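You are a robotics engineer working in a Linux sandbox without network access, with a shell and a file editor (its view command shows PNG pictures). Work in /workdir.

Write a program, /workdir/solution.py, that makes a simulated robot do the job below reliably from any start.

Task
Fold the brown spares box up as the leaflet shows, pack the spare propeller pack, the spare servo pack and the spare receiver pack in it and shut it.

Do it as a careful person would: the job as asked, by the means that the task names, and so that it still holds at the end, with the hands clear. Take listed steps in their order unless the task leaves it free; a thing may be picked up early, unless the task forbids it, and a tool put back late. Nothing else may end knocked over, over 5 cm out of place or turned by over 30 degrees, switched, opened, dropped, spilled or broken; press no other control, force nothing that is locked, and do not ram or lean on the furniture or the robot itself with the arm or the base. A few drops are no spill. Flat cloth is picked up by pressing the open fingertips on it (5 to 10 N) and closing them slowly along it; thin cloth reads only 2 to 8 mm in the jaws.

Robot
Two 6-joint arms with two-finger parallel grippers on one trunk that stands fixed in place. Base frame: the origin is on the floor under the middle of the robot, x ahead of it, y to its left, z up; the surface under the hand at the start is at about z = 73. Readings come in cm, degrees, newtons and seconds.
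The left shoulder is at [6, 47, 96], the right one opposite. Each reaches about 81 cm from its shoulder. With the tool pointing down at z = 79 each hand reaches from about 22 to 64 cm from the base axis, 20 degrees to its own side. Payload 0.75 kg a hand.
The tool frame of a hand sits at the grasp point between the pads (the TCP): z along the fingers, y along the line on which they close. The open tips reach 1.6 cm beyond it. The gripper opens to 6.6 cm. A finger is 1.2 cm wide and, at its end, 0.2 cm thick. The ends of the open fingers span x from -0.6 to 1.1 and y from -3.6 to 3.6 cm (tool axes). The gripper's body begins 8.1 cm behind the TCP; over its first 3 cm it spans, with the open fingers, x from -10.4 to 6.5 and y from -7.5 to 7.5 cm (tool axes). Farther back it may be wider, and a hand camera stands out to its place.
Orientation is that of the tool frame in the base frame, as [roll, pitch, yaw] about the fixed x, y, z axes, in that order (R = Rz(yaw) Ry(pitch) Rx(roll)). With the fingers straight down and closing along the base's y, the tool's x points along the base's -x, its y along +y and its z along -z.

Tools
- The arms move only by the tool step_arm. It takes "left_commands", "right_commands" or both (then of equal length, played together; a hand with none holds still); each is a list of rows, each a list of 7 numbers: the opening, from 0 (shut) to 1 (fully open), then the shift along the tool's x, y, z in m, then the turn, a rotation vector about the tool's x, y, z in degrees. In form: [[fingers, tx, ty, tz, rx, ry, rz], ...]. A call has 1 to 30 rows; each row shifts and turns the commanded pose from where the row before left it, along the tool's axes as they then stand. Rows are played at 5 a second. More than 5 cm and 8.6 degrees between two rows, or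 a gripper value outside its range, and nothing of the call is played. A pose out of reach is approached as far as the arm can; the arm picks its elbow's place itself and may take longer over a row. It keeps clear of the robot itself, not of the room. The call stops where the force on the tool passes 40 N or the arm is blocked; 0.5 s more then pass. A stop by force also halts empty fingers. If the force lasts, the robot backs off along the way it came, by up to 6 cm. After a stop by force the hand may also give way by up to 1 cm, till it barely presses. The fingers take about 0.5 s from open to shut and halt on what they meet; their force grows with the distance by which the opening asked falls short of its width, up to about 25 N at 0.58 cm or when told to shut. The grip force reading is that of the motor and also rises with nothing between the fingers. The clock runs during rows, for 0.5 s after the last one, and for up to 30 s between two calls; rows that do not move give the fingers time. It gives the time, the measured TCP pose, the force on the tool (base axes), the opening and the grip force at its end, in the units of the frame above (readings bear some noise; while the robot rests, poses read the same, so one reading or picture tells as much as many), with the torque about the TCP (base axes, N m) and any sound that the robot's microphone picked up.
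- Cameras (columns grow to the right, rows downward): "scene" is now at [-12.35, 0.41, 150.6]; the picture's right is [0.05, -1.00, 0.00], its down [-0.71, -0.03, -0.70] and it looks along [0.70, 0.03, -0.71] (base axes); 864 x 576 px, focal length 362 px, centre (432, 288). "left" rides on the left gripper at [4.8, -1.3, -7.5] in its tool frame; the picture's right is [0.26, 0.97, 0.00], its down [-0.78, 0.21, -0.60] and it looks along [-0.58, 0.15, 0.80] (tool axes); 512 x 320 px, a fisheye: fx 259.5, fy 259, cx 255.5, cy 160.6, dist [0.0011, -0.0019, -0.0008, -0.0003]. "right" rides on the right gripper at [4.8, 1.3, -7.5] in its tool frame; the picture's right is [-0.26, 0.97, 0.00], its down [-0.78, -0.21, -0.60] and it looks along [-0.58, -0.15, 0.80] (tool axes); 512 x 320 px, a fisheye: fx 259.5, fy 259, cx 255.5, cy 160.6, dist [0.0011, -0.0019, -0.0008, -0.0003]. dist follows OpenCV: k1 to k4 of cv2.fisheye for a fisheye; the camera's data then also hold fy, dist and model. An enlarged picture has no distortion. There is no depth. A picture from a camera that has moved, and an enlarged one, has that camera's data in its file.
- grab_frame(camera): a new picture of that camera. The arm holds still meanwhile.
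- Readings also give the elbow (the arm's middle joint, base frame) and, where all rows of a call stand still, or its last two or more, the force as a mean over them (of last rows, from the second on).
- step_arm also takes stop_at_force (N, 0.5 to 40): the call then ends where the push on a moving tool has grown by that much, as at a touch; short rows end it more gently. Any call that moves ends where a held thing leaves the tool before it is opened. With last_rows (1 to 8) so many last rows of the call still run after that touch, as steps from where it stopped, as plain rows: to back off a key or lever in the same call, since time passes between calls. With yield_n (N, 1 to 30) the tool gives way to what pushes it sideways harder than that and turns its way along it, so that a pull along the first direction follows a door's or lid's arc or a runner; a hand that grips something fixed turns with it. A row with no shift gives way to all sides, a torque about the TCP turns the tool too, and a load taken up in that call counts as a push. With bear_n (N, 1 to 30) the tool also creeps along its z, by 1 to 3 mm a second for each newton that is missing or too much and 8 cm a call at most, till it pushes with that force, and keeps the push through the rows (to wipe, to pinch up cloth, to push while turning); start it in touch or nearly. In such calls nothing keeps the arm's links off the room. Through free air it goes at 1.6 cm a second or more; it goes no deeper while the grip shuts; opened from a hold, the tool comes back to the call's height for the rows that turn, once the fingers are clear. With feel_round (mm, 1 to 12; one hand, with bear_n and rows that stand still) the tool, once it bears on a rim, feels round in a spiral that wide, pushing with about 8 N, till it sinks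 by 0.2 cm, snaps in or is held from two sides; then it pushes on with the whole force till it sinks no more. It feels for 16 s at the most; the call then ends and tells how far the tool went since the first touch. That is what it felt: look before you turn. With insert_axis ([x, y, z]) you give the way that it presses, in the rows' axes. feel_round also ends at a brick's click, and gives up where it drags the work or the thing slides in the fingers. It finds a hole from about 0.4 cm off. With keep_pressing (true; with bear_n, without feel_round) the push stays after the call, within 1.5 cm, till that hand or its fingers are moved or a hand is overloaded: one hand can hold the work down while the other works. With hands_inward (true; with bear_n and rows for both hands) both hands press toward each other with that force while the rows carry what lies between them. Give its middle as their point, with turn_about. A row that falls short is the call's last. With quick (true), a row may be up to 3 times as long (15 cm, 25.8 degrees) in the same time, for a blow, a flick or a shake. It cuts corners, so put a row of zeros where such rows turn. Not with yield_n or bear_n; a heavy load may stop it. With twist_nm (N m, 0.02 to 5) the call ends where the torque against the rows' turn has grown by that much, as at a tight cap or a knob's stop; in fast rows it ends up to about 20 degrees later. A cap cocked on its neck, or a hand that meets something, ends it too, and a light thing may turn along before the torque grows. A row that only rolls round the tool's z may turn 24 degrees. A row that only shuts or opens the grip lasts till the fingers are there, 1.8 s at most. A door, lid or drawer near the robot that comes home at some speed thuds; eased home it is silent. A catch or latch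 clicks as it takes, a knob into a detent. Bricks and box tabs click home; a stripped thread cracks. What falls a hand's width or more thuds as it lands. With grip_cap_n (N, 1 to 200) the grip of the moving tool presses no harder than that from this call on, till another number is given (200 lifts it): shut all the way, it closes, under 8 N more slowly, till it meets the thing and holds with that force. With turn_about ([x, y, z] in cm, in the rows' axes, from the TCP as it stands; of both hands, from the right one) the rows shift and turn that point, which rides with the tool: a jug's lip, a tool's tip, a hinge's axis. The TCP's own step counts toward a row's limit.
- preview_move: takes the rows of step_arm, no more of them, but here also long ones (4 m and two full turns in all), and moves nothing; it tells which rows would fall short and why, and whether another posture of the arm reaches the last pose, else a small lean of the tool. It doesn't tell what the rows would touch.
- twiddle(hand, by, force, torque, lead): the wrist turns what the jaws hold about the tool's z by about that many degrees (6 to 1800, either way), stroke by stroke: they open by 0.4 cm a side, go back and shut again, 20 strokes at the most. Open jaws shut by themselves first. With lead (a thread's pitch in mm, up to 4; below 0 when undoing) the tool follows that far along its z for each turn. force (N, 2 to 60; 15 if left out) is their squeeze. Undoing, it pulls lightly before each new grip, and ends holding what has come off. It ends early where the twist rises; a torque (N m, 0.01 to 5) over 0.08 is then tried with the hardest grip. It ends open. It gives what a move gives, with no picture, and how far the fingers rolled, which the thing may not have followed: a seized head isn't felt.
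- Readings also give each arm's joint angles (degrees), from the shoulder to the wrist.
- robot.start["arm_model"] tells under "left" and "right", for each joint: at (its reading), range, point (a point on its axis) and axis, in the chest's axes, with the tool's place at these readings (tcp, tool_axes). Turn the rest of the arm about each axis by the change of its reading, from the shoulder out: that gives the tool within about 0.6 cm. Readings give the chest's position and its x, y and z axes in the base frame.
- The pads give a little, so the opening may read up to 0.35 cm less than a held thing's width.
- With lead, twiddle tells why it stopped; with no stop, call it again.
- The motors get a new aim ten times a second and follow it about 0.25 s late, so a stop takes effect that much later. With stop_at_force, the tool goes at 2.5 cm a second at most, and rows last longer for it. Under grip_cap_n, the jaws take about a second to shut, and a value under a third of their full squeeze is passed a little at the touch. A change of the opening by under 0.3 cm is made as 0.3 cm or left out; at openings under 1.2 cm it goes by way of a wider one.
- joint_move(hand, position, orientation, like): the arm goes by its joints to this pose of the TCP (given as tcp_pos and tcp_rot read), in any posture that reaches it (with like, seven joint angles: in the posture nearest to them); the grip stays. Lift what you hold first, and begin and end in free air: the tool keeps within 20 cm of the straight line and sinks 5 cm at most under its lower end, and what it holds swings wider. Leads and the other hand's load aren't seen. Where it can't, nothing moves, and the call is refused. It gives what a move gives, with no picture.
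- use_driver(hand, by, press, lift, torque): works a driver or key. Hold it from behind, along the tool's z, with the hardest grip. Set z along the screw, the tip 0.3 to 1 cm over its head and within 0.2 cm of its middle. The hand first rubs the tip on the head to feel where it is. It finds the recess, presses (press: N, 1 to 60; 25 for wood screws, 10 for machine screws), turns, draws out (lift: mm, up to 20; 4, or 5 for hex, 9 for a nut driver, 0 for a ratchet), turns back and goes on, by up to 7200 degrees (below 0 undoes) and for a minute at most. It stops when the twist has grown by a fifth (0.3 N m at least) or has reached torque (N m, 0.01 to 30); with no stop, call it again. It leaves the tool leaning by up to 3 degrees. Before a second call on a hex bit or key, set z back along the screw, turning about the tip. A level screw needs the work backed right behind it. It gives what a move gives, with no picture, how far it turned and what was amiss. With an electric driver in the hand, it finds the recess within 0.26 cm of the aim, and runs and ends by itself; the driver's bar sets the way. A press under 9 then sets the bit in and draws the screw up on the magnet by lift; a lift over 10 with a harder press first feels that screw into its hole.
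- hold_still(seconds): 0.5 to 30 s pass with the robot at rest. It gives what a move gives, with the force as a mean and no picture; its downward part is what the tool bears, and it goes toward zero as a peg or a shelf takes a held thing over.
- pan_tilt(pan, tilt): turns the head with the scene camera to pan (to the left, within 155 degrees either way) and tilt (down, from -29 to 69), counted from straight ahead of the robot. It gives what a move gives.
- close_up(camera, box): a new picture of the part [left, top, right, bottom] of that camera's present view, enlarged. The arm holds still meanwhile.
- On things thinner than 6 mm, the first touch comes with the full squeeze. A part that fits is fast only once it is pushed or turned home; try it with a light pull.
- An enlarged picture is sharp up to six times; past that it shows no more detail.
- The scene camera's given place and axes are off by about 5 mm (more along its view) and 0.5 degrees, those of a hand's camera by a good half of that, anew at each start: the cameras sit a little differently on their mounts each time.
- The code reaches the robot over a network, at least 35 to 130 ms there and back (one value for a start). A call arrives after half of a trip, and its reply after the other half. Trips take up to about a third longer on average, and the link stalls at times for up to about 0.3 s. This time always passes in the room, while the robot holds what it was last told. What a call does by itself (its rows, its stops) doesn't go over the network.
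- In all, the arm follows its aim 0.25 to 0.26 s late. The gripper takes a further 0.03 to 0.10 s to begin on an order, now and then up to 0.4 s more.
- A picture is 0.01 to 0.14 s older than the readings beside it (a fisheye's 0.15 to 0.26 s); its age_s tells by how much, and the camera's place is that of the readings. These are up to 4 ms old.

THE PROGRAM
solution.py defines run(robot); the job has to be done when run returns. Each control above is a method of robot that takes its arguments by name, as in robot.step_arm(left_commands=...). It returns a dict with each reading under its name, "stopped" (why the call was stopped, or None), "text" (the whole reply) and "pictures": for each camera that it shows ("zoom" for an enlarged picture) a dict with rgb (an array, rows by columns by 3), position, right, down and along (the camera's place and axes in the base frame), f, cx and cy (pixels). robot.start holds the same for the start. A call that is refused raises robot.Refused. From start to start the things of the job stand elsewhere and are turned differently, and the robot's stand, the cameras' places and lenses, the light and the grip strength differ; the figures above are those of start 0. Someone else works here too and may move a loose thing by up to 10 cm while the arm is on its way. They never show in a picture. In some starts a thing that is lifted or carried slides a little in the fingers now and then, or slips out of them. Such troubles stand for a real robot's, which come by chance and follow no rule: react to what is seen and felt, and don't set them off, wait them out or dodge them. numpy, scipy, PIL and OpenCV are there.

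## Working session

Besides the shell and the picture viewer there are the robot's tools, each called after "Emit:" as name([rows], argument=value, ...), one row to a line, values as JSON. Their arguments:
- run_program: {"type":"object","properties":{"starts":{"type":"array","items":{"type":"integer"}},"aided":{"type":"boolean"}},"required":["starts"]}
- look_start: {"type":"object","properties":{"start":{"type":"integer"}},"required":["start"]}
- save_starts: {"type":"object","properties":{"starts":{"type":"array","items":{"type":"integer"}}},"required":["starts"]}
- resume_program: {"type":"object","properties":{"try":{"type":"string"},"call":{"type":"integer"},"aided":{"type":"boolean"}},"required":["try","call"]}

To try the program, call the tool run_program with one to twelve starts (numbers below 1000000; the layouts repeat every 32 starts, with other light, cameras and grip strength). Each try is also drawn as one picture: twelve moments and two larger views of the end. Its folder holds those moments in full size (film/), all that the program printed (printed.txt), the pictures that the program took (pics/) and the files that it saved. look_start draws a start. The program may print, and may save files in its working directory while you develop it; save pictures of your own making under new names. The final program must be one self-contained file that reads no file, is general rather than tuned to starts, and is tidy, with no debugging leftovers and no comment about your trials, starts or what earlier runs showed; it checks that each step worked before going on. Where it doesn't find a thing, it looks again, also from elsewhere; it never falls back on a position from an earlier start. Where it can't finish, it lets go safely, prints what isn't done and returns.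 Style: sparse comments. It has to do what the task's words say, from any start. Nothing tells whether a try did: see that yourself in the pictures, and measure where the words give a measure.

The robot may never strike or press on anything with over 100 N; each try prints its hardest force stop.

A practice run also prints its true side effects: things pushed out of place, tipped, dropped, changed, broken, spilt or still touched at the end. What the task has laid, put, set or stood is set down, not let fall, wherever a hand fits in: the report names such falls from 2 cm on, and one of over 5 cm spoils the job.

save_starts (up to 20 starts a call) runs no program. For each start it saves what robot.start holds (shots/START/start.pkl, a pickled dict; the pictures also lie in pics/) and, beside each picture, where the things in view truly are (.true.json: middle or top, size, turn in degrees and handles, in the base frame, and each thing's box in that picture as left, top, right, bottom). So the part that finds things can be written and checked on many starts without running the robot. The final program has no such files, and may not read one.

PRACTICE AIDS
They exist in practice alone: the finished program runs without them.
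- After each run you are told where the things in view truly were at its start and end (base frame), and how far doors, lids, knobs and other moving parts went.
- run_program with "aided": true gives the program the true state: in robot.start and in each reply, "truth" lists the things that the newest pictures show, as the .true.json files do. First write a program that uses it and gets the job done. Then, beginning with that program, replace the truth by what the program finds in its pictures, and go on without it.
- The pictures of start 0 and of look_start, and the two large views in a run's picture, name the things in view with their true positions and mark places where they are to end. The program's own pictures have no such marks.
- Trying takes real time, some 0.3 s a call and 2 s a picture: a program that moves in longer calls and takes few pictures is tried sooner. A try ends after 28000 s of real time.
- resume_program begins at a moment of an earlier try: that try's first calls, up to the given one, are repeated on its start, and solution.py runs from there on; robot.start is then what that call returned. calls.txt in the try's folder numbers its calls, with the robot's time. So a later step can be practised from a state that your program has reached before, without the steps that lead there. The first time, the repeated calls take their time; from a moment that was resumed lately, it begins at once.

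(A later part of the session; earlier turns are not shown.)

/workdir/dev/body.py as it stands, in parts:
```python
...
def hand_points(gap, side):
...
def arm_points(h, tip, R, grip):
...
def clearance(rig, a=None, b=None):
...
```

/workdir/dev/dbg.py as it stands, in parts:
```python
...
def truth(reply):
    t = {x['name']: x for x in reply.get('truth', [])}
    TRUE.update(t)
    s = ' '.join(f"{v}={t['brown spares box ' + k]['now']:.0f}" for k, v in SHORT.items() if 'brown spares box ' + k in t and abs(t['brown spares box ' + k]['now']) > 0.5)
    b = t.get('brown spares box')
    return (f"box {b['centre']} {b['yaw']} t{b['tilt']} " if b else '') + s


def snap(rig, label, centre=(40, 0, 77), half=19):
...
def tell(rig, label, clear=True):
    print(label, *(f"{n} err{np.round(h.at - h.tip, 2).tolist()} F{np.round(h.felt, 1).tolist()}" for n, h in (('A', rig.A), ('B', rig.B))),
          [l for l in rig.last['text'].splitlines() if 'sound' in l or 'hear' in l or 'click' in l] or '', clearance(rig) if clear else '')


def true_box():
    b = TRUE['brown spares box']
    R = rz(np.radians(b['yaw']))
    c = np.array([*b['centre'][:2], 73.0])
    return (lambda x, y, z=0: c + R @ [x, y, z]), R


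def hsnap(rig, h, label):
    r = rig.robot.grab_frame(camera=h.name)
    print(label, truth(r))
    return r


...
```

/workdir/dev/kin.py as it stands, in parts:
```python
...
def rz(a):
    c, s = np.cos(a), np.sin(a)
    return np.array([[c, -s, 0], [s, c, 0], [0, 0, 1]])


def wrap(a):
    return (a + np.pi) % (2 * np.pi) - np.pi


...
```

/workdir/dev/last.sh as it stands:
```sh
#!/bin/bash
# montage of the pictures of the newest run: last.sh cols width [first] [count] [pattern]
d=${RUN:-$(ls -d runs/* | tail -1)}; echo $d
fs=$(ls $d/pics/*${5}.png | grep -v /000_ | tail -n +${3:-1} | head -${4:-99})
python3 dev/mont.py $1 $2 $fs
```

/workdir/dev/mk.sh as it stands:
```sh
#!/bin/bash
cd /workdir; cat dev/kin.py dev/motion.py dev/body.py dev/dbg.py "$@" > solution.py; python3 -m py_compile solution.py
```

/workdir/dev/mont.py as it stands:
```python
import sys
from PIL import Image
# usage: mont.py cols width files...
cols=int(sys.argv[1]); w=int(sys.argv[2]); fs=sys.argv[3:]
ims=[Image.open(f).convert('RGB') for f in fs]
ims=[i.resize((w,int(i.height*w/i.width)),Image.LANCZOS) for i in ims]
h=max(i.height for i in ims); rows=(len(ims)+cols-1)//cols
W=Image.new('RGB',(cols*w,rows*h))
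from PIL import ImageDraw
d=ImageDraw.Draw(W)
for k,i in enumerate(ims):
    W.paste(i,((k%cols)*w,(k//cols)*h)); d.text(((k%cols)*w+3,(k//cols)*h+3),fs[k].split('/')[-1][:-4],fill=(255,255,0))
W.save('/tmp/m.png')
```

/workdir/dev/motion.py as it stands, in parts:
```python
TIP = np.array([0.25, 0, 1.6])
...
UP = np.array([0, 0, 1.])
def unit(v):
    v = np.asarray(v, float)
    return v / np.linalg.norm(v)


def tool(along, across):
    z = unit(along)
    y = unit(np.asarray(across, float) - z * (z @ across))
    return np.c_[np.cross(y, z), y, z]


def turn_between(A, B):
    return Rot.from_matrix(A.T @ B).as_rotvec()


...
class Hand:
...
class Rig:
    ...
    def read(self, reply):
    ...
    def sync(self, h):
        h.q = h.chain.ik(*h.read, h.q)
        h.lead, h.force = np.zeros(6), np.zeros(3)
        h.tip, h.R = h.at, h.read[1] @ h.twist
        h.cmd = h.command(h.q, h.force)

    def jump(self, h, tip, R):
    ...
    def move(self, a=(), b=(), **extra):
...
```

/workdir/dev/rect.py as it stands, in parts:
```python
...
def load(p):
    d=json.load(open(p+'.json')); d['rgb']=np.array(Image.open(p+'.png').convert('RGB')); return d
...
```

View /workdir/runs/003_start0/pics/004_zoom.png

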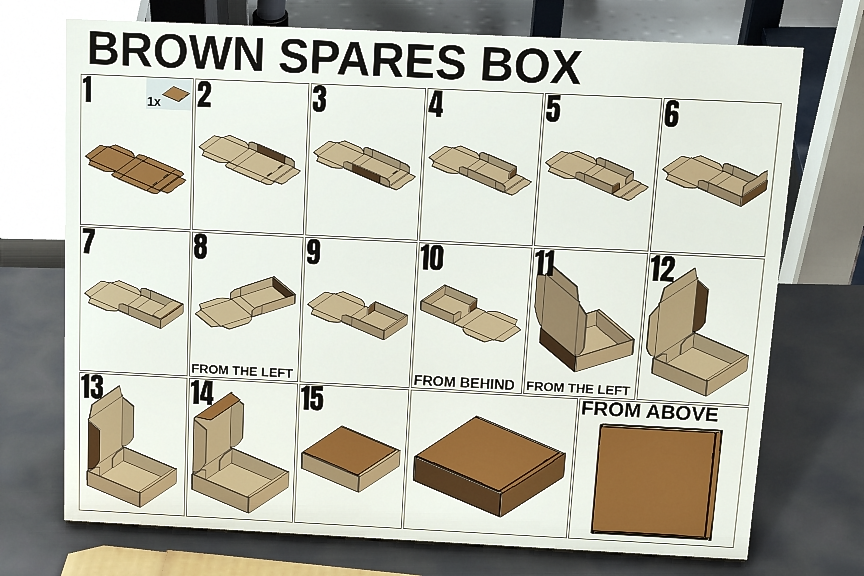

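```bash
cd /workdir; cat > dev/off.py <<'E'
import numpy as np
src=''.join(open(f'/workdir/dev/{f}.py').read() for f in ('kin','motion','body'))
exec(src)
from scipy.spatial import cKDTree
HA,HB=Hand('left',1),Hand('right',-1)
def frame(cx,cy,yaw=180):
    R=rz(np.radians(yaw)); c=np.array([cx,cy,73.])
    return (lambda x,y,z=0:c+R@[x,y,z]),R[:,0],R[:,1]
def info(h,tip,R,grip):
    P,q=arm_points(h,tip,R,grip)
    body,_=hand_points(grip*6.6,h.side)
    low=(tip-R@TIP+body@R.T)[:,2].min()-73
    plat=np.hypot(np.maximum(P[:,0]-14.3,0),np.maximum(P[:,2]-91.2,0)).min()
    return dict(P=P,q=q,low=low,plat=plat,far=P[P[:,2]<99.5][:,0].max() if (P[:,2]<99.5).any() else 0)
def pair(a,b):
    ia,ib=info(HA,*a),info(HB,*b)
    d=cKDTree(ia['P']).query(ib['P'])[0].min()
    f=lambda i:('--' if i['q'] is None else str(np.round(np.degrees(i['q'][2:])).astype(int).tolist()))+f" plat{i['plat']:.1f} low{i['low']:.1f} far{i['far']:.0f}"
    return f"d={d:.1f} A{f(ia)} B{f(ib)}"
T=lambda d:np.tan(np.radians(d))
E
cat > /tmp/s1.py <<'E'
exec(open('/workdir/dev/off.py').read())
for name,s,cx in (('near',1,43.5),('far',-1,39)):
  P,ex,ey=frame(cx,6)
  out=ex*s
  for spin in (1,-1):
   for bname,RB in (('up',tool(ey*.9-UP,ex)),('side',tool(ey*.9-UP,-(ey+UP)*s)),('side2',tool(ey*.9-UP,(ey+UP)*s)),('diag',tool(ey*.75+out*.5-UP,ex))):
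    RA=tool(-out*T(12)+ey*T(15)-UP,ex*spin)
    off=-RA[:,1]*spin*s*2.0
    r=[]
    for x,z,pin in ((13.4,0,(1,1)),(12.6,2.6,(1,1)),(7.6,4,(0,6))):
        r.append(pair((P(x*s,-1,z)+off,RA,.6),(P(pin[0]*s,pin[1],.3),RB,0)))
    print(name,spin,bname,np.round(RB[:,0],1),r[0],'|',r[1][:6],r[2][:6])
E
python3 /tmp/s1.py
```

```text
near 1 up [-0.  -0.7  0.7] d=0.1 A[107, 6, 20, -154] plat8.0 low6.8 far38 B-- plat20.7 low1.0 far50 | d=0.1  d=0.0 
near 1 side [-1.  0.  0.] d=1.2 A[107, 6, 20, -154] plat8.0 low6.8 far38 B-- plat22.2 low1.9 far54 | d=0.9  d=0.1 
near 1 side2 [ 1. -0.  0.] d=0.1 A[107, 6, 20, -154] plat8.0 low6.8 far38 B-- plat16.9 low1.9 far49 | d=0.1  d=0.1 
near 1 diag [-0.  -0.8  0.6] d=1.2 A[107, 6, 20, -154] plat8.0 low6.8 far38 B-- plat24.5 low1.1 far54 | d=1.3  d=0.1 
near -1 up [-0.  -0.7  0.7] d=0.0 A[106, 6, 20, 25] plat8.0 low5.9 far38 B-- plat20.7 low1.0 far50 | d=0.1  d=0.0 
near -1 side [-1.  0.  0.] d=1.2 A[106, 6, 20, 25] plat8.0 low5.9 far38 B-- plat22.2 low1.9 far54 | d=1.0  d=0.1 
near -1 side2 [ 1. -0.  0.] d=0.2 A[106, 6, 20, 25] plat8.0 low5.9 far38 B-- plat16.9 low1.9 far49 | d=0.1  d=0.0 
near -1 diag [-0.  -0.8  0.6] d=1.3 A[106, 6, 20, 25] plat8.0 low5.9 far38 B-- plat24.5 low1.1 far54 | d=1.4  d=0.1 
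far 1 up [-0.  -0.7  0.7] d=0.1 A[32, -19, 79, -120] plat15.7 low6.8 far60 B-- plat18.2 low1.0 far48 | d=0.1  d=0.0 
far 1 side [ 1. -0.  0.] d=0.5 A[32, -19, 79, -120] plat15.7 low6.8 far60 B-- plat14.4 low1.9 far46 | d=0.4  d=0.1 
far 1 side2 [-1.  0.  0.] d=0.1 A[32, -19, 79, -120] plat15.7 low6.8 far60 B-- plat19.7 low1.9 far51 | d=0.1  d=0.1 
far 1 diag [-0.  -0.8  0.6] d=1.2 A[32, -19, 79, -120] plat15.7 low6.8 far60 B-- plat13.9 low1.1 far44 | d=1.3  d=0.1 
far -1 up [-0.  -0.7  0.7] d=0.0 A[29, -19, 81, 60] plat15.5 low6.4 far60 B-- plat18.2 low1.0 far48 | d=0.1  d=0.0 
far -1 side [ 1. -0.  0.] d=0.3 A[29, -19, 81, 60] plat15.5 low6.4 far60 B-- plat14.4 low1.9 far46 | d=0.4  d=0.1 
far -1 side2 [-1.  0.  0.] d=0.2 A[29, -19, 81, 60] plat15.5 low6.4 far60 B-- plat19.7 low1.9 far51 | d=0.1  d=0.0 
far -1 diag [-0.  -0.8  0.6] d=1.3 A[29, -19, 81, 60] plat15.5 low6.4 far60 B-- plat13.9 low1.1 far44 | d=1.4  d=0.1 
```

```bash
cd /workdir; cat > /tmp/s1.py <<'E'
exec(open('/workdir/dev/off.py').read())
for name,s,cx in (('near',1,43.5),('far',-1,39)):
  P,ex,ey=frame(cx,6)
  out=ex*s
  for spin in (1,-1):
   for bname,RB in (('up',tool(-ey*.9-UP,ex)),('side',tool(-ey*.9-UP,(ey-UP)*s)),('side2',tool(-ey*.9-UP,-(ey-UP)*s)),('diag',tool(-ey*.75+out*.5-UP,ex))):
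    RA=tool(-out*T(12)+ey*T(15)-UP,ex*spin)
    off=-RA[:,1]*spin*s*2.0
    r=[]
    for x,z,pin in ((13.4,0,(1,1)),(12.6,2.6,(1,1)),(7.6,4,(0,6))):
        r.append(pair((P(x*s,-1,z)+off,RA,.6),(P(pin[0]*s,pin[1],.3),RB,0)))
    print(name,spin,bname,np.round(RB[:,0],1),r[0],'|',r[1][:6],r[2][:6])
E
python3 /tmp/s1.py
```

```text
near 1 up [-0.  -0.7 -0.7] d=3.7 A[107, 6, 20, -154] plat8.0 low6.8 far38 B[70, 56, 34, -87] plat15.5 low2.2 far50 | d=3.2  d=3.9 
near 1 side [ 1. -0.  0.] d=4.0 A[107, 6, 20, -154] plat8.0 low6.8 far38 B[71, 57, 34, -178] plat15.5 low1.9 far49 | d=3.9  d=5.0 
near 1 side2 [-1.  0.  0.] d=4.4 A[107, 6, 20, -154] plat8.0 low6.8 far38 B[69, 56, 34, 3] plat15.6 low1.9 far54 | d=4.0  d=5.1 
near 1 diag [-0.  -0.8 -0.6] d=6.7 A[107, 6, 20, -154] plat8.0 low6.8 far38 B[22, 43, 76, -65] plat12.2 low2.6 far54 | d=6.4  d=6.0 
near -1 up [-0.  -0.7 -0.7] d=4.3 A[106, 6, 20, 25] plat8.0 low5.9 far38 B[70, 56, 34, -87] plat15.5 low2.2 far50 | d=3.1  d=3.1 
near -1 side [ 1. -0.  0.] d=2.4 A[106, 6, 20, 25] plat8.0 low5.9 far38 B[71, 57, 34, -178] plat15.5 low1.9 far49 | d=3.8  d=5.4 
near -1 side2 [-1.  0.  0.] d=4.2 A[106, 6, 20, 25] plat8.0 low5.9 far38 B[69, 56, 34, 3] plat15.6 low1.9 far54 | d=3.9  d=5.5 
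near -1 diag [-0.  -0.8 -0.6] d=6.2 A[106, 6, 20, 25] plat8.0 low5.9 far38 B[22, 43, 76, -65] plat12.2 low2.6 far54 | d=6.1  d=5.0 
far 1 up [-0.  -0.7 -0.7] d=4.7 A[32, -19, 79, -120] plat15.7 low6.8 far60 B[76, 61, 31, -91] plat15.1 low2.2 far48 | d=3.2  d=5.9 
far 1 side [-1.  0.  0.] d=4.1 A[32, -19, 79, -120] plat15.7 low6.8 far60 B[76, 61, 31, -1] plat15.2 low1.9 far51 | d=3.9  d=6.4 
far 1 side2 [ 1. -0.  0.] d=4.4 A[32, -19, 79, -120] plat15.7 low6.8 far60 B[77, 62, 30, 178] plat14.4 low1.9 far46 | d=4.0  d=6.6 
far 1 diag [-0.  -0.8 -0.6] d=7.0 A[32, -19, 79, -120] plat15.7 low6.8 far60 B[86, -11, 3, -14] plat10.8 low1.8 far44 | d=6.4  d=6.0 
far -1 up [-0.  -0.7 -0.7] d=4.3 A[29, -19, 81, 60] plat15.5 low6.4 far60 B[76, 61, 31, -91] plat15.1 low2.2 far48 | d=3.1  d=3.1 
far -1 side [-1.  0.  0.] d=2.4 A[29, -19, 81, 60] plat15.5 low6.4 far60 B[76, 61, 31, -1] plat15.2 low1.9 far51 | d=3.8  d=5.4 
far -1 side2 [ 1. -0.  0.] d=4.2 A[29, -19, 81, 60] plat15.5 low6.4 far60 B[77, 62, 30, 178] plat14.4 low1.9 far46 | d=3.9  d=5.5 
far -1 diag [-0.  -0.8 -0.6] d=6.2 A[29, -19, 81, 60] plat15.5 low6.4 far60 B[86, -11, 3, -14] plat10.8 low1.8 far44 | d=6.1  d=5.0 
```

```bash
cd /workdir; cat > dev/exp3.py <<'E'


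def tan(d):
    return np.tan(np.radians(d))


def drag(rig, goal, yaw):
    A, B = rig.A, rig.B
    P, Rb = true_box()
    G = rz(np.radians(yaw))
    spots = {A: (0, -7), B: (0, 20)}
    for h, s in ((A, 1), (B, -1)):
        rig.jump(h, P(*spots[h], 8), tool(G[:, 1] * s * tan(20) - UP, G[:, 0] * s))
    rig.move(*[[dict(tip=P(*spots[h], 1.5), grip=0), dict(tip=P(*spots[h], .3), speed=3), dict(force=-7 * UP), dict(rows=2)] for h in (A, B)])
    tell(rig, 'pressed')
    n = int(np.linalg.norm(P(0, 0)[:2] - goal) + abs(wrap(np.radians(yaw) - np.arctan2(Rb[1, 0], Rb[0, 0]))) * 20) + 2
    to = {h: np.array([*goal, 73.3]) + G @ [*spots[h], 0] for h in (A, B)}
    rig.move(*[[dict(tip=to[h], force=-7 * UP + 3.5 * unit(to[h] - h.tip), rows=1 + n), dict(rows=2)] for h in (A, B)])
    tell(rig, 'dragged')
    rig.move(*[[dict(force=0 * UP), dict(tip=h.tip + 7 * UP)] for h in (A, B)])
    snap(rig, 'dragged')


def side(rig, s):
    A, B = rig.A, rig.B
    P, Rb = true_box()
    ex, ey = Rb[:, 0], Rb[:, 1]
    out = ex * s
    RB = tool(-ey * .9 - UP, ex)
    RA = tool(-out * tan(12) + ey * tan(15) - UP, ex)
    grip, y, L, H = .6, -1, 4.75, 18
    off = -RA[:, 1] * s * 3.3 * grip
    rig.jump(A, P(14.8 * s, y, 10) + off, RA)
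    rig.jump(B, P(s, 1, 8), RB)
    rig.move([dict(tip=P(14.8 * s, y, 1.5) + off, grip=grip), dict(tip=P(14.8 * s, y, 0) + off, speed=3), dict(force=-4 * UP), dict(rows=2)],
             [dict(tip=P(s, 1, 1.5), grip=0), dict(tip=P(s, 1, .5), speed=3), dict(force=-28 * UP), dict(rows=2)])
    tell(rig, 'press')
    za = (A.at - off)[2] - 73
    rig.move([dict(tip=P(13.4 * s, y, za) + off, force=-2 * UP, speed=3), dict(force=-H * out, rows=5), dict(rows=2)], [dict(rows=3), dict(force=-28 * UP + 0.5 * H * out, rows=5)])
    tell(rig, 'push'); hsnap(rig, A, 'push')
    x0 = (A.at - off - P(0, 0)) @ out
    print('za', za, 'x0', x0)

    def state(label):
        tell(rig, label, False); hsnap(rig, A, f'  z={(A.at - off)[2] - 73 - za:.2f} x={(A.at - off - P(0, 0)) @ out:.2f}')

    def arc(a):
        t = np.radians(a)
        return dict(tip=P(s * (x0 - L * (1 - np.cos(t))), y, za + L * np.sin(t)) + off, force=-H * out + UP * min(a / 12, 1) * ((7 - H * np.sin(t)) / np.cos(t) + 4), speed=3)
    for angles in ((6, 12, 18), (24,), (30,), (36,)):
        rig.move([arc(a) for a in angles] + [dict(rows=1)])
        state(f'a{angles[-1]}')
    rig.move([dict(force=0 * UP), dict(tip=P(15 * s, y, 2.5) + off, speed=5), dict(tip=P(15 * s, y, za + .1) + off, speed=4)], [dict(force=-28 * UP)])
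    state('free')

    def arc2(a):
        t = np.radians(a)
        n, tang = out * np.cos(t) + UP * np.sin(t), -out * np.sin(t) + UP * np.cos(t)
        z = np.interp(a, [10, 45, 75, 105], [0.1, 2.3, 3.4, 3.6])
        x = L * np.cos(t) - (L * np.sin(t) - z) * tan(12) if a < 78 else z / np.tan(t)
        return dict(tip=P(s * (x0 - L + x), y, za + z) + off, force=-out * np.interp(a, [10, 45, 75], [10, 10, 9]) + UP * np.interp(a, [10, 45], [5, 0]), speed=3)
    for angles in ((10,), (20, 30), (45,), (60,), (75,), (90,), (100,)):
        rig.move([arc2(a) for a in angles] + [dict(rows=1)], [dict(force=-28 * UP + 5 * out)])
        state(f'b{angles[-1]}')
    print(clearance(rig))
    rig.move([dict(force=0 * UP), dict(tip=A.tip + out * 2, speed=4), dict(tip=A.tip + out * 2 + UP * 6)], [dict(force=-28 * UP)])
    rig.move([], [dict(force=0 * UP), dict(tip=B.tip + 8 * UP + 3 * ey)])
    snap(rig, 'free', P(5, 0, 2), 14)


def run(robot):
    rig = Rig(robot)
    truth(robot.start)
    drag(rig, (43.5, 6), 180)
    side(rig, 1)
E
dev/mk.sh dev/exp3.py
```

```text
(no output)
```

Emit:
run_program(starts=[1], aided=true)

```text
start 1: the program ran to its end; ended at 48 s after 38 calls; force stops 0; side effects: none; picture: runs/016_start1/film.png
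truly, at the start (base frame, cm): brown spares box middle [43.8, 7.8, 73.1], turned -174.0 degrees; spare propeller pack middle [42.7, -34.8, 73.9], turned -165.0 degrees; brown spares box inside top [43.8, 7.6, 73.3], turned -174.0 degrees; spare servo pack middle [37.0, 32.9, 74.0], turned 39.0 degrees; spare receiver pack middle [47.3, 41.4, 74.0], turned 45.0 degrees; brown spares box inner wall middle [42.1, 24.6, 73.1], turned to 0.0 degrees (shut 90.0, open 0.0); brown spares box wall top middle [42.4, 22.0, 73.1], turned to -0.0 degrees (shut 90.0, open 0.0); brown spares box front wall middle [42.6, 19.3, 73.1], turned to -0.0 degrees (shut 90.0, open 0.0); brown spares box left front ear middle [53.6, 20.6, 73.1], turned to -0.0 degrees (shut 90.0, open 0.0); brown spares box right front ear middle [31.7, 18.4, 73.1], turned to -0.0 degrees (shut 90.0, open 0.0); brown spares box right back ear middle [34.0, -4.7, 73.1], turned to 0.0 degrees (shut 90.0, open 0.0); brown spares box left side middle [54.8, 8.9, 73.1], turned to 0.0 degrees (shut 90.0, open 0.0); brown spares box right side middle [32.8, 6.7, 73.1], turned to 0.0 degrees (shut 90.0, open 0.0); brown spares box right lid wing middle [36.1, -15.9, 73.1], turned to 0.0 degrees (shut 90.0, open 0.0); brown spares box back wall middle [44.9, -3.7, 73.1], turned to -0.0 degrees (shut 90.0, open 0.0); brown spares box lid middle [46.0, -14.6, 73.1], turned to 0.0 degrees (shut 90.0, open 0.0)
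truly, at the end (base frame, cm): brown spares box middle [49.1, 6.1, 73.2], turned 176.0 degrees; spare propeller pack middle [42.7, -34.8, 73.9], turned -165.0 degrees; brown spares box inside top [49.1, 5.9, 73.3], turned 176.0 degrees; spare servo pack middle [37.0, 32.9, 74.0], turned 39.0 degrees; spare receiver pack middle [47.3, 41.4, 74.0], turned 45.0 degrees; brown spares box right side middle [38.6, 6.9, 74.5], turned to 34.3 degrees (shut 90.0, open 0.0); brown spares box right back ear middle [37.7, -4.6, 74.5], turned to 0.1 degrees (shut 90.0, open 0.0); brown spares box right front ear middle [39.5, 18.6, 74.5], turned to 0.1 degrees (shut 90.0, open 0.0); brown spares box back wall middle [48.3, -5.4, 73.1], turned to -0.0 degrees (shut 90.0, open 0.0); brown spares box left back ear middle [59.3, -6.2, 73.2], turned to 0.2 degrees (shut 90.0, open 0.0); brown spares box left side middle [60.1, 5.3, 73.2], turned to 0.2 degrees (shut 90.0, open 0.0); brown spares box front wall middle [50.0, 17.6, 73.2], turned to 0.0 degrees (shut 90.0, open 0.0); brown spares box lid middle [47.5, -16.4, 73.1], turned to 0.0 degrees (shut 90.0, open 0.0); brown spares box wall top middle [50.2, 20.3, 73.2], turned to -0.0 degrees (shut 90.0, open 0.0); brown spares box right lid wing middle [37.4, -15.9, 73.2], turned to 0.5 degrees (shut 90.0, open 0.0); leaflet middle [72.4, -2.9, 86.3], turned -99.0 degrees
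truly, parts that move: brown spares box inner wall turns from 90 (shut) to 0 (open) degrees: 0 at the start, 0 to 0 on the way, -0 at the end; brown spares box wall top turns from 90 (shut) to 0 (open) degrees: -0 at the start, -0 to -0 on the way, -0 at the end; brown spares box front wall turns from 90 (shut) to 0 (open) degrees: -0 at the start, -0 to 0.2 on the way, 0 at the end; brown spares box left front ear turns from 90 (shut) to 0 (open) degrees: -0 at the start, -0 to 0.1 on the way, 0.1 at the end; brown spares box right front ear turns from 90 (shut) to 0 (open) degrees: -0 at the start, -0 to 0.1 on the way, 0.1 at the end; brown spares box right back ear turns from 90 (shut) to 0 (open) degrees: 0 at the start, 0 to 0.1 on the way, 0.1 at the end; brown spares box left side turns from 90 (shut) to 0 (open) degrees: 0 at the start, 0 to 0.2 on the way, 0.2 at the end; brown spares box right side turns from 90 (shut) to 0 (open) degrees: 0 at the start, 0 to 86.1 on the way, 34.3 at the end
.2 20.6 q [96, -29, 36, -101] [85, 26, 41, 106]
dragged A err[0.33, 0.24, 0.48] F[-5.7, 9.5, 16.4] B err[0.34, -0.1, 0.27] F[6.8, 4.0, 6.4]  hands 21.1 plat 20.1 20.3 q [93, -28, 37, -104] [94, 28, 37, 102]
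dragged box [43.9, 6.3, 73.2] -179.0 t0 
press A err[-0.09, 0.27, 0.29] F[-5.0, 10.9, 18.8] B err[0.11, 0.12, 0.3] F[-1.7, -5.1, 34.9]  hands 4.6 plat 6.9 15.5 q [109, 8, 19, -159] [67, 54, 36, -86]
push A err[0.61, 0.33, 0.1] F[-17.8, 1.8, 0.9] B err[0.12, 0.14, 0.3] F[6.5, -5.2, 35.1]  hands 3.8 plat 8.3 15.5 q [107, 6, 20, -155] [67, 54, 36, -86]
push box [43.9, 6.5, 73.1] -179.0 t0 
za 0.2911198214351032 x0 12.78600331549029
a18 A err[-0.04, 0.25, 0.01] F[-21.8, 2.9, -4.8] B err[0.13, 0.14, 0.3] F[7.4, -4.6, 34.2]  
  z=1.48 x=12.59 box [44.0, 6.5, 73.1] -179.0 t0 rs=17
a24 A err[-0.04, 0.26, 0.03] F[-21.5, 4.1, -1.4] B err[0.14, 0.14, 0.29] F[7.8, -4.6, 33.4]  
  z=1.97 x=12.42 box [44.0, 6.5, 73.1] -179.0 t0 rs=23
a30 A err[0.1, 0.24, 0.3] F[-22.3, 6.4, 3.4] B err[0.15, 0.13, 0.29] F[7.9, -5.5, 33.7]  
  z=2.68 x=12.05 box [44.0, 6.5, 73.1] -179.0 t0 rs=34
a36 A err[2.67, 0.41, 2.0] F[-7.2, -0.5, 6.2] B err[0.15, 0.14, 0.29] F[4.8, -5.0, 38.6]  
  z=4.79 x=9.20 box [44.0, 6.5, 73.1] -179.0 t0 rs=86
free A err[-1.49, -0.74, 0.37] F[-2.7, 3.9, 1.9] B err[3.8, -1.87, 0.78] F[1.2, 1.7, -0.2]  
  z=0.47 x=16.50 box [44.1, 6.6, 73.1] -179.0 t0 rs=35
b10 A err[1.43, -0.4, 1.64] F[-2.9, 3.9, 2.0] B err[2.07, -0.81, 0.71] F[-1.4, -2.4, 2.1]  
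  z=1.74 x=11.13 box [49.1, 6.1, 73.2] 176.0 t0 rs=34
b30 A err[1.3, 0.03, 1.07] F[-0.2, -0.7, -3.7] B err[2.07, -0.81, 0.71] F[-1.8, -2.8, 0.5]  
  z=2.42 x=10.64 box [49.1, 6.1, 73.2] 176.0 t0 rs=34
b45 A err[1.13, 0.23, 0.83] F[-0.6, 0.0, -3.1] B err[2.07, -0.8, 0.71] F[-2.5, -2.9, -0.4]  
  z=3.13 x=10.04 box [49.1, 6.1, 73.2] 176.0 t0 rs=34
b60 A err[1.05, 0.03, 0.95] F[-2.7, 0.6, -1.2] B err[2.07, -0.79, 0.71] F[-2.4, -2.1, 1.0]  
  z=3.80 x=9.10 box [49.1, 6.1, 73.2] 176.0 t0 rs=34
b75 A err[0.92, 0.11, 1.02] F[-2.8, 3.6, 1.6] B err[2.06, -0.79, 0.71] F[-1.3, -1.8, 1.6]  
  z=4.42 x=8.09 box [49.1, 6.1, 73.2] 176.0 t0 rs=34
b90 A err[0.93, 0.22, 0.91] F[-3.6, 3.9, 1.2] B err[2.06, -0.79, 0.7] F[-1.7, -1.9, 0.2]  
  z=4.41 x=7.10 box [49.1, 6.1, 73.2] 176.0 t0 rs=34
b100 A err[0.83, 0.16, 0.91] F[-4.5, 3.5, 1.6] B err[2.06, -0.78, 0.7] F[-2.0, -1.9, 0.4]  
  z=4.48 x=6.57 box [49.1, 6.1, 73.2] 176.0 t0 rs=34
hands 1.2 plat 14.3 15.5 q [98, 0, 29, -143] [67, 54, 36, -86]
free box [49.1, 6.1, 73.2] 176.0 t0 rs=34
```

```bash
cd /workdir; head -12 runs/016_start1/printed.txt; grep -n STOP runs/016_start1/printed.txt; sed -n 14,26p runs/016_start1/calls.txt | cut -c1-260; dev/last.sh 4 400 1 8
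```

```text
pressed A err[0.13, -0.07, 0.46] F[-5.0, 6.0, 18.7] B err[0.19, -0.11, 0.22] F[-4.2, -4.2, 13.5]  hands 21.0 plat 20.2 20.6 q [96, -29, 36, -101] [85, 26, 41, 106]
dragged A err[0.33, 0.24, 0.48] F[-5.7, 9.5, 16.4] B err[0.34, -0.1, 0.27] F[6.8, 4.0, 6.4]  hands 21.1 plat 20.1 20.3 q [93, -28, 37, -104] [94, 28, 37, 102]
dragged box [43.9, 6.3, 73.2] -179.0 t0 
press A err[-0.09, 0.27, 0.29] F[-5.0, 10.9, 18.8] B err[0.11, 0.12, 0.3] F[-1.7, -5.1, 34.9]  hands 4.6 plat 6.9 15.5 q [109, 8, 19, -159] [67, 54, 36, -86]
push A err[0.61, 0.33, 0.1] F[-17.8, 1.8, 0.9] B err[0.12, 0.14, 0.3] F[6.5, -5.2, 35.1]  hands 3.8 plat 8.3 15.5 q [107, 6, 20, -155] [67, 54, 36, -86]
push box [43.9, 6.5, 73.1] -179.0 t0 
za 0.2911198214351032 x0 12.78600331549029
a18 A err[-0.04, 0.25, 0.01] F[-21.8, 2.9, -4.8] B err[0.13, 0.14, 0.3] F[7.4, -4.6, 34.2]  
  z=1.48 x=12.59 box [44.0, 6.5, 73.1] -179.0 t0 rs=17
a24 A err[-0.04, 0.26, 0.03] F[-21.5, 4.1, -1.4] B err[0.14, 0.14, 0.29] F[7.8, -4.6, 33.4]  
  z=1.97 x=12.42 box [44.0, 6.5, 73.1] -179.0 t0 rs=23
a30 A err[0.1, 0.24, 0.3] F[-22.3, 6.4, 3.4] B err[0.15, 0.13, 0.29] F[7.9, -5.5, 33.7]  
14 25.3 s step_arm
15 25.4 s grab_frame
16 26.4 s step_arm
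17 26.5 s grab_frame
18 27.4 s step_arm
19 27.5 s grab_frame
20 31.4 s step_arm
21 31.5 s grab_frame
22 33.2 s step_arm
23 33.3 s grab_frame
24 34.9 s step_arm
25 35.0 s grab_frame
26 36.4 s step_arm
runs/016_start1
```

View /tmp/m.png

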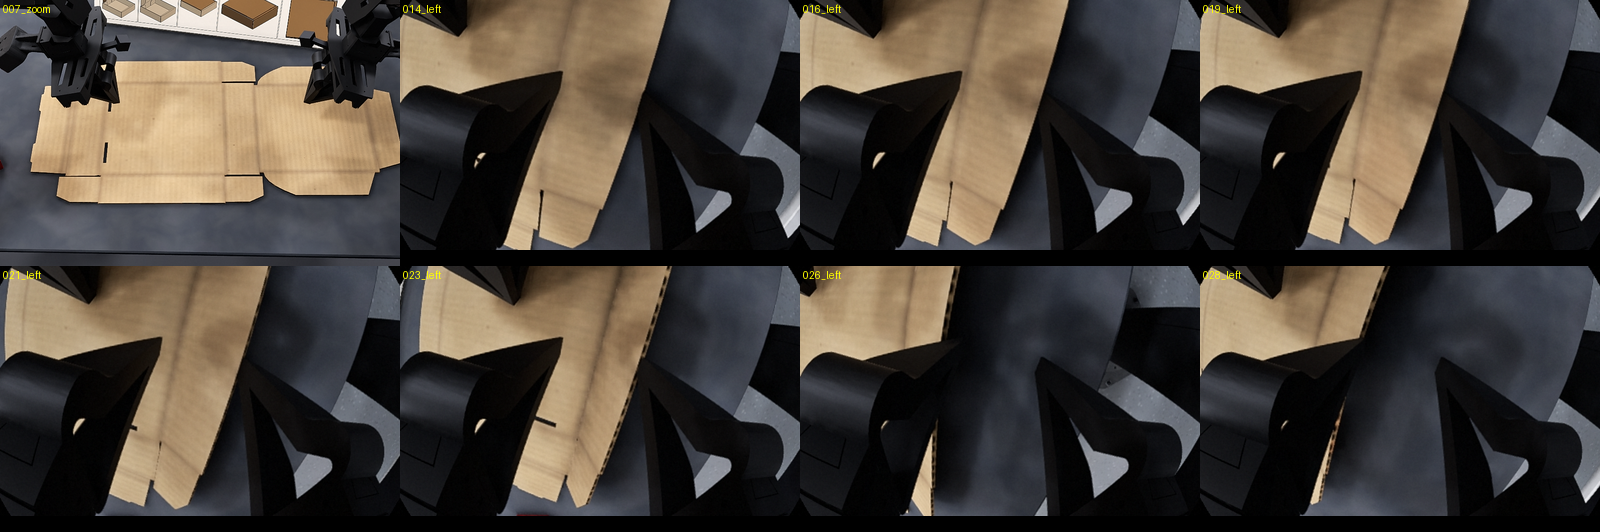

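```bash
cd /workdir; python3 - <<'E'
import pickle,numpy as np
L=pickle.load(open('runs/016_start1/log.pkl','rb'))
for i,l in enumerate(L[5:16]):
    print(i+5,*(f"{k} cmd-read {np.round(l[k]['cmd'][0]-l[k]['read'][0],2)} F{np.round(l[k]['felt'])} ff{np.round(l[k]['force'])}" for k in l))
E
cat > solution.py <<'E'
def run(robot):
    print(robot.start['text'][:1800])
E
```

```text
5 left cmd-read [ 0.07 -0.37  1.44] F[ 3. -5. -2.] ff[0. 0. 0.] right cmd-read [0.74 0.55 2.23] F[ 0. -1. -4.] ff[0. 0. 0.]
6 left cmd-read [ 0.09 -0.43  1.42] F[ 4. -4. -2.] ff[0. 0. 0.] right cmd-read [0.18 0.69 1.31] F[-6. -6.  1.] ff[0. 0. 0.]
7 left cmd-read [ 0.05 -0.61 -0.15] F[-5. 11. 19.] ff[-0. -0. -4.] right cmd-read [-2.07 -2.03 -5.54] F[-2. -5. 35.] ff[ -0.  -0. -28.]
8 left cmd-read [4.64 1.18 1.66] F[-18.   2.   1.] ff[18.  0. -0.] right cmd-read [-6.11 -0.33 -6.17] F[ 6. -5. 35.] ff[ -9.  -0. -28.]
9 left cmd-read [5.88 0.72 3.67] F[-22.   3.  -5.] ff[18.  0.  6.] right cmd-read [-6.12 -0.33 -6.17] F[ 7. -5. 34.] ff[ -9.  -0. -28.]
10 left cmd-read [5.77 0.9  3.39] F[-22.   4.  -1.] ff[18.  0.  4.] right cmd-read [-6.13 -0.33 -6.16] F[ 8. -5. 33.] ff[ -9.  -0. -28.]
11 left cmd-read [5.53 1.1  2.85] F[-22.   6.   3.] ff[18.  0.  2.] right cmd-read [-6.14 -0.32 -6.16] F[ 8. -6. 34.] ff[ -9.  -0. -28.]
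12 left cmd-read [2.91 1.1  0.89] F[-7. -0.  6.] ff[18.  0. -0.] right cmd-read [-6.14 -0.33 -6.16] F[ 5. -5. 39.] ff[ -9.  -0. -28.]
13 left cmd-read [1.58 0.11 0.24] F[-3.  4.  2.] ff[0. 0. 0.] right cmd-read [-5.67 -0.02 -6.  ] F[ 1.  2. -0.] ff[ -0.  -0. -28.]
14 left cmd-read [2.12 0.57 0.42] F[-3.  4.  2.] ff[10.  0.  5.] right cmd-read [-6.22 -0.09 -6.29] F[-1. -2.  2.] ff[ -5.  -0. -28.]
15 left cmd-read [2.32 0.16 1.68] F[-0. -1. -4.] ff[10.  0.  2.] right cmd-read [-6.22 -0.09 -6.29] F[-2. -3.  0.] ff[ -5.  -0. -28.]
```

Emit:
resume_program(try="016_start1", call=20)

```text
start 1: the program ran to its end; ended at 31 s after 0 calls; force stops 0; side effects: none; picture: runs/017_start1/film.png
truly, at the start (base frame, cm): brown spares box middle [43.8, 7.8, 73.1], turned -174.0 degrees; spare propeller pack middle [42.7, -34.8, 73.9], turned -165.0 degrees; brown spares box inside top [43.8, 7.6, 73.3], turned -174.0 degrees; spare servo pack middle [37.0, 32.9, 74.0], turned 39.0 degrees; spare receiver pack middle [47.3, 41.4, 74.0], turned 45.0 degrees; brown spares box inner wall middle [42.1, 24.6, 73.1], turned to 0.0 degrees (shut 90.0, open 0.0); brown spares box wall top middle [42.4, 22.0, 73.1], turned to -0.0 degrees (shut 90.0, open 0.0); brown spares box front wall middle [42.6, 19.3, 73.1], turned to -0.0 degrees (shut 90.0, open 0.0); brown spares box left front ear middle [53.6, 20.6, 73.1], turned to -0.0 degrees (shut 90.0, open 0.0); brown spares box right front ear middle [31.7, 18.4, 73.1], turned to -0.0 degrees (shut 90.0, open 0.0); brown spares box right back ear middle [34.0, -4.7, 73.1], turned to 0.0 degrees (shut 90.0, open 0.0); brown spares box left side middle [54.8, 8.9, 73.1], turned to 0.0 degrees (shut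 90.0, open 0.0); brown spares box right side middle [32.8, 6.7, 73.1], turned to 0.0 degrees (shut 90.0, open 0.0); brown spares box right lid wing middle [36.1, -15.9, 73.1], turned to 0.0 degrees (shut 90.0, open 0.0); brown spares box back wall middle [44.9, -3.7, 73.1], turned to -0.0 degrees (shut 90.0, open 0.0); brown spares box lid middle [46.0, -14.6, 73.1], turned to 0.0 degrees (shut 90.0, open 0.0)
truly, at the end (base frame, cm): brown spares box middle [44.1, 6.6, 73.2], turned -179.0 degrees; spare propeller pack middle [42.7, -34.8, 73.9], turned -165.0 degrees; brown spares box inside top [44.1, 6.4, 73.3], turned -179.0 degrees; spare servo pack middle [37.0, 32.9, 74.0], turned 39.0 degrees; spare receiver pack middle [47.3, 41.4, 74.0], turned 45.0 degrees; brown spares box right side middle [33.5, 6.4, 74.5], turned to 34.8 degrees (shut 90.0, open 0.0); brown spares box back wall middle [44.2, -4.9, 73.1], turned to -0.0 degrees (shut 90.0, open 0.0); brown spares box left side middle [55.1, 6.8, 73.2], turned to 0.2 degrees (shut 90.0, open 0.0); brown spares box left back ear middle [55.2, -4.7, 73.2], turned to 0.2 degrees (shut 90.0, open 0.0); brown spares box right front ear middle [33.3, 18.2, 74.5], turned to 0.1 degrees (shut 90.0, open 0.0); brown spares box right back ear middle [33.7, -5.0, 74.5], turned to 0.1 degrees (shut 90.0, open 0.0); brown spares box front wall middle [43.9, 18.1, 73.2], turned to 0.2 degrees (shut 90.0, open 0.0); brown spares box left front ear middle [54.9, 18.5, 73.2], turned to 0.1 degrees (shut 90.0, open 0.0); brown spares box wall top middle [43.9, 20.8, 73.2], turned to -0.0 degrees (shut 90.0, open 0.0); brown spares box lid middle [44.4, -15.9, 73.1], turned to 0.0 degrees (shut 90.0, open 0.0); brown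 spares box left lid wing middle [54.5, -16.1, 73.2], turned to 0.2 degrees (shut 90.0, open 0.0)
truly, parts that move: brown spares box inner wall turns from 90 (shut) to 0 (open) degrees: 0 at the start, 0 to 0 on the way, -0 at the end; brown spares box wall top turns from 90 (shut) to 0 (open) degrees: -0 at the start, -0 to -0 on the way, -0 at the end; brown spares box front wall turns from 90 (shut) to 0 (open) degrees: -0 at the start, -0 to 0.2 on the way, 0.2 at the end; brown spares box left front ear turns from 90 (shut) to 0 (open) degrees: -0 at the start, -0 to 0.1 on the way, 0.1 at the end; brown spares box right front ear turns from 90 (shut) to 0 (open) degrees: -0 at the start, -0 to 0.1 on the way, 0.1 at the end; brown spares box right back ear turns from 90 (shut) to 0 (open) degrees: 0 at the start, 0 to 0.1 on the way, 0.1 at the end; brown spares box left side turns from 90 (shut) to 0 (open) degrees: 0 at the start, 0 to 0.2 on the way, 0.2 at the end; brown spares box right side turns from 90 (shut) to 0 (open) degrees: 0 at the start, 0 to 86.1 on the way, 34.8 at the end
time_s: 31.4
left_tcp_pos: [29.01, 7.08, 75.6]
left_tcp_rot: [-168.5, -15.1, -90.7]
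left_wrist_force: [-1.0, 3.2, 2.9]
left_moment: [0.09, 0.04, -0.02]
left_finger_gap: 3.94
left_gripper_force: 0.1
left_joint angles: [61.2, 32.5, 0.0, 109.4, -8.2, 19.6, 159.3]
left_elbow: [16.2, 28.5, 118.09]
right_tcp_pos: [46.67, 2.49, 75.61]
right_tcp_rot: [-178.7, 43.4, -92.5]
right_wrist_force: [1.1, 0.7, 0.3]
right_moment: [-0.03, 0.01, 0.0]
right_finger_gap: 0.0
right_gripper_force: 0.1
right_joint angles: [42.1, 57.8, 0.0, 66.4, 55.8, 34.8, -86.3]
right_elbow: [27.19, -27.81, 106.99]
left joints allow a turn about the tool's z of: [240.0, -10.0]
right joints allow a turn about the tool's z of: [260.0, -90.0]
chest position: [0.01, 0.02, 95.98]
chest axes: [[1.0, 0.0, 0.0], [0.0, 1.0, 0.0], [0.0, 0.0, 1.0]]
head pan, tilt: [0.9, 56.6]
```

```bash
cd /workdir; cat > dev/exp4.py <<'E'


def run(robot):
    rig = Rig(robot); A, B = rig.A, rig.B
    truth(robot.start)
    P, Rb = true_box()
    ex, ey = Rb[:, 0], Rb[:, 1]
    RB = tool(-ey * .9 - UP, ex)
    rig.jump(B, P(0, 1, 8), RB)
    for forces in ([(0, f) for f in (26, 28, 30, 32, 34, 36, 38)], [(f, 20) for f in (4, 6, 8, 9, 10, 11, 12, 13, 14)]):
        rig.move([], [dict(tip=P(0, 1, 1.5), grip=0, R=RB), dict(tip=P(0, 1, .5), speed=3), dict(force=-20 * UP), dict(rows=2)])
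        for fx, fz in forces:
            ok = rig.move([], [dict(force=fx * ex - fz * UP), dict(rows=2)])
            print(fx, fz, 'off', np.round(B.cmd[0] - B.read[0], 2), round(np.linalg.norm(B.cmd[0] - B.read[0]), 2), 'ang', round(np.degrees(np.linalg.norm(turn_between(B.cmd[1], B.read[1]))), 1), 'F', B.felt)
            if np.linalg.norm(B.felt) < 14 or not ok:
                break
        rig.sync(B)
        rig.jump(B, P(0, 1, 8), RB)
E
dev/mk.sh dev/exp4.py
```

```text
(no output)
```

Emit:
run_program(starts=[1], aided=true)

```text
start 1: the program ran to its end; ended at 29 s after 19 calls; force stops 1, the hardest at 40 N; side effects: none; picture: runs/018_start1/film.png
truly, at the start (base frame, cm): brown spares box middle [43.8, 7.8, 73.1], turned -174.0 degrees; spare propeller pack middle [42.7, -34.8, 73.9], turned -165.0 degrees; brown spares box inside top [43.8, 7.6, 73.3], turned -174.0 degrees; spare servo pack middle [37.0, 32.9, 74.0], turned 39.0 degrees; spare receiver pack middle [47.3, 41.4, 74.0], turned 45.0 degrees; brown spares box inner wall middle [42.1, 24.6, 73.1], turned to 0.0 degrees (shut 90.0, open 0.0); brown spares box wall top middle [42.4, 22.0, 73.1], turned to -0.0 degrees (shut 90.0, open 0.0); brown spares box front wall middle [42.6, 19.3, 73.1], turned to -0.0 degrees (shut 90.0, open 0.0); brown spares box left front ear middle [53.6, 20.6, 73.1], turned to -0.0 degrees (shut 90.0, open 0.0); brown spares box right front ear middle [31.7, 18.4, 73.1], turned to -0.0 degrees (shut 90.0, open 0.0); brown spares box right back ear middle [34.0, -4.7, 73.1], turned to 0.0 degrees (shut 90.0, open 0.0); brown spares box left side middle [54.8, 8.9, 73.1], turned to 0.0 degrees (shut 90.0, open 0.0);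 brown spares box right side middle [32.8, 6.7, 73.1], turned to 0.0 degrees (shut 90.0, open 0.0); brown spares box right lid wing middle [36.1, -15.9, 73.1], turned to 0.0 degrees (shut 90.0, open 0.0); brown spares box back wall middle [44.9, -3.7, 73.1], turned to -0.0 degrees (shut 90.0, open 0.0); brown spares box lid middle [46.0, -14.6, 73.1], turned to 0.0 degrees (shut 90.0, open 0.0)
truly, at the end (base frame, cm): brown spares box middle [42.3, 8.4, 73.1], turned -174.0 degrees; spare propeller pack middle [42.7, -34.8, 73.9], turned -165.0 degrees; brown spares box inside top [42.4, 8.2, 73.3], turned -174.0 degrees; spare servo pack middle [37.0, 32.9, 74.0], turned 39.0 degrees; spare receiver pack middle [47.3, 41.4, 74.0], turned 45.0 degrees; brown spares box back wall middle [43.6, -3.1, 73.2], turned to 0.0 degrees (shut 90.0, open 0.0); brown spares box left side middle [53.3, 9.6, 73.2], turned to 0.4 degrees (shut 90.0, open 0.0); brown spares box right side middle [31.4, 7.1, 73.2], turned to 0.4 degrees (shut 90.0, open 0.0); brown spares box left back ear middle [54.5, -1.8, 73.2], turned to 0.4 degrees (shut 90.0, open 0.0); brown spares box front wall middle [41.1, 19.8, 73.2], turned to 0.1 degrees (shut 90.0, open 0.0); brown spares box right back ear middle [32.7, -4.3, 73.2], turned to 0.5 degrees (shut 90.0, open 0.0); brown spares box wall top middle [40.8, 22.5, 73.2], turned to 0.0 degrees (shut 90.0, open 0.0); brown spares box left front ear middle [52.0, 21.2, 73.2], turned to 0.3 degrees (shut 90.0, open 0.0); brown spares box right front ear middle [30.1, 18.8, 73.2], turned to 0.3 degrees (shut 90.0, open 0.0); brown spares box inner wall middle [40.5, 25.1, 73.2], turned to 0.0 degrees (shut 90.0, open 0.0); brown spares box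 lid middle [44.8, -14.0, 73.2], turned to -0.0 degrees (shut 90.0, open 0.0)
truly, parts that move: brown spares box inner wall turns from 90 (shut) to 0 (open) degrees: 0 at the start, 0 to 0 on the way, 0 at the end; brown spares box wall top turns from 90 (shut) to 0 (open) degrees: -0 at the start, -0 to -0 on the way, 0 at the end; brown spares box front wall turns from 90 (shut) to 0 (open) degrees: -0 at the start, -0 to 0.3 on the way, 0.1 at the end; brown spares box left front ear turns from 90 (shut) to 0 (open) degrees: -0 at the start, -0 to 0.3 on the way, 0.3 at the end; brown spares box right front ear turns from 90 (shut) to 0 (open) degrees: -0 at the start, -0 to 0.3 on the way, 0.3 at the end; brown spares box right back ear turns from 90 (shut) to 0 (open) degrees: 0 at the start, 0 to 0.6 on the way, 0.5 at the end; brown spares box left side turns from 90 (shut) to 0 (open) degrees: 0 at the start, 0 to 0.4 on the way, 0.4 at the end; brown spares box right side turns from 90 (shut) to 0 (open) degrees: 0 at the start, 0 to 0.4 on the way, 0.4 at the end
0 26 off [-1.53 -2.2  -5.46] 6.08 ang 6.1 F [-2.1  -2.32 31.13]
0 28 off [-1.71 -2.43 -5.93] 6.63 ang 6.7 F [-0.11 -1.31 33.52]
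0 30 off [-1.88 -2.64 -6.4 ] 7.18 ang 7.2 F [-5.82 -6.08 37.11]
0 32 off [-2.07 -2.86 -6.88] 7.73 ang 7.7 F [-5.21 -5.69 38.45]
STOPPED stopped in row 3 (right hand): the force on the tool passed its limit at 40 N (the readings are from after the stop); the commanded pose is now the measured one []
0 34 off [0.52 0.59 2.04] 2.19 ang 2.0 F [-6.23 -5.81 38.17]
4 20 off [-3.16 -0.67 -4.35] 5.42 ang 6.0 F [ 6.92  1.64 24.45]
6 20 off [-4.04 -0.29 -4.51] 6.06 ang 6.8 F [ 7.29  0.2  24.89]
8 20 off [-4.94  0.06 -4.66] 6.79 ang 7.6 F [ 5.29 -2.11 25.97]
9 20 off [-5.37  0.24 -4.75] 7.17 ang 8.0 F [ 4.14 -4.95 25.93]
10 20 off [-5.81  0.4  -4.82] 7.56 ang 8.5 F [ 6.12 -4.51 26.41]
11 20 off [-6.11  0.59 -4.89] 7.85 ang 8.4 F [ 4.67 -6.07 26.58]
12 20 off [-6.55  0.74 -4.95] 8.24 ang 9.0 F [14.13 -0.73 27.4 ]
13 20 off [-6.98  0.9  -5.03] 8.66 ang 9.4 F [10.74 -4.22 28.81]
14 20 off [-7.24  1.   -5.11] 8.92 ang 9.4 F [ 8.25 -6.6  28.1 ]
```

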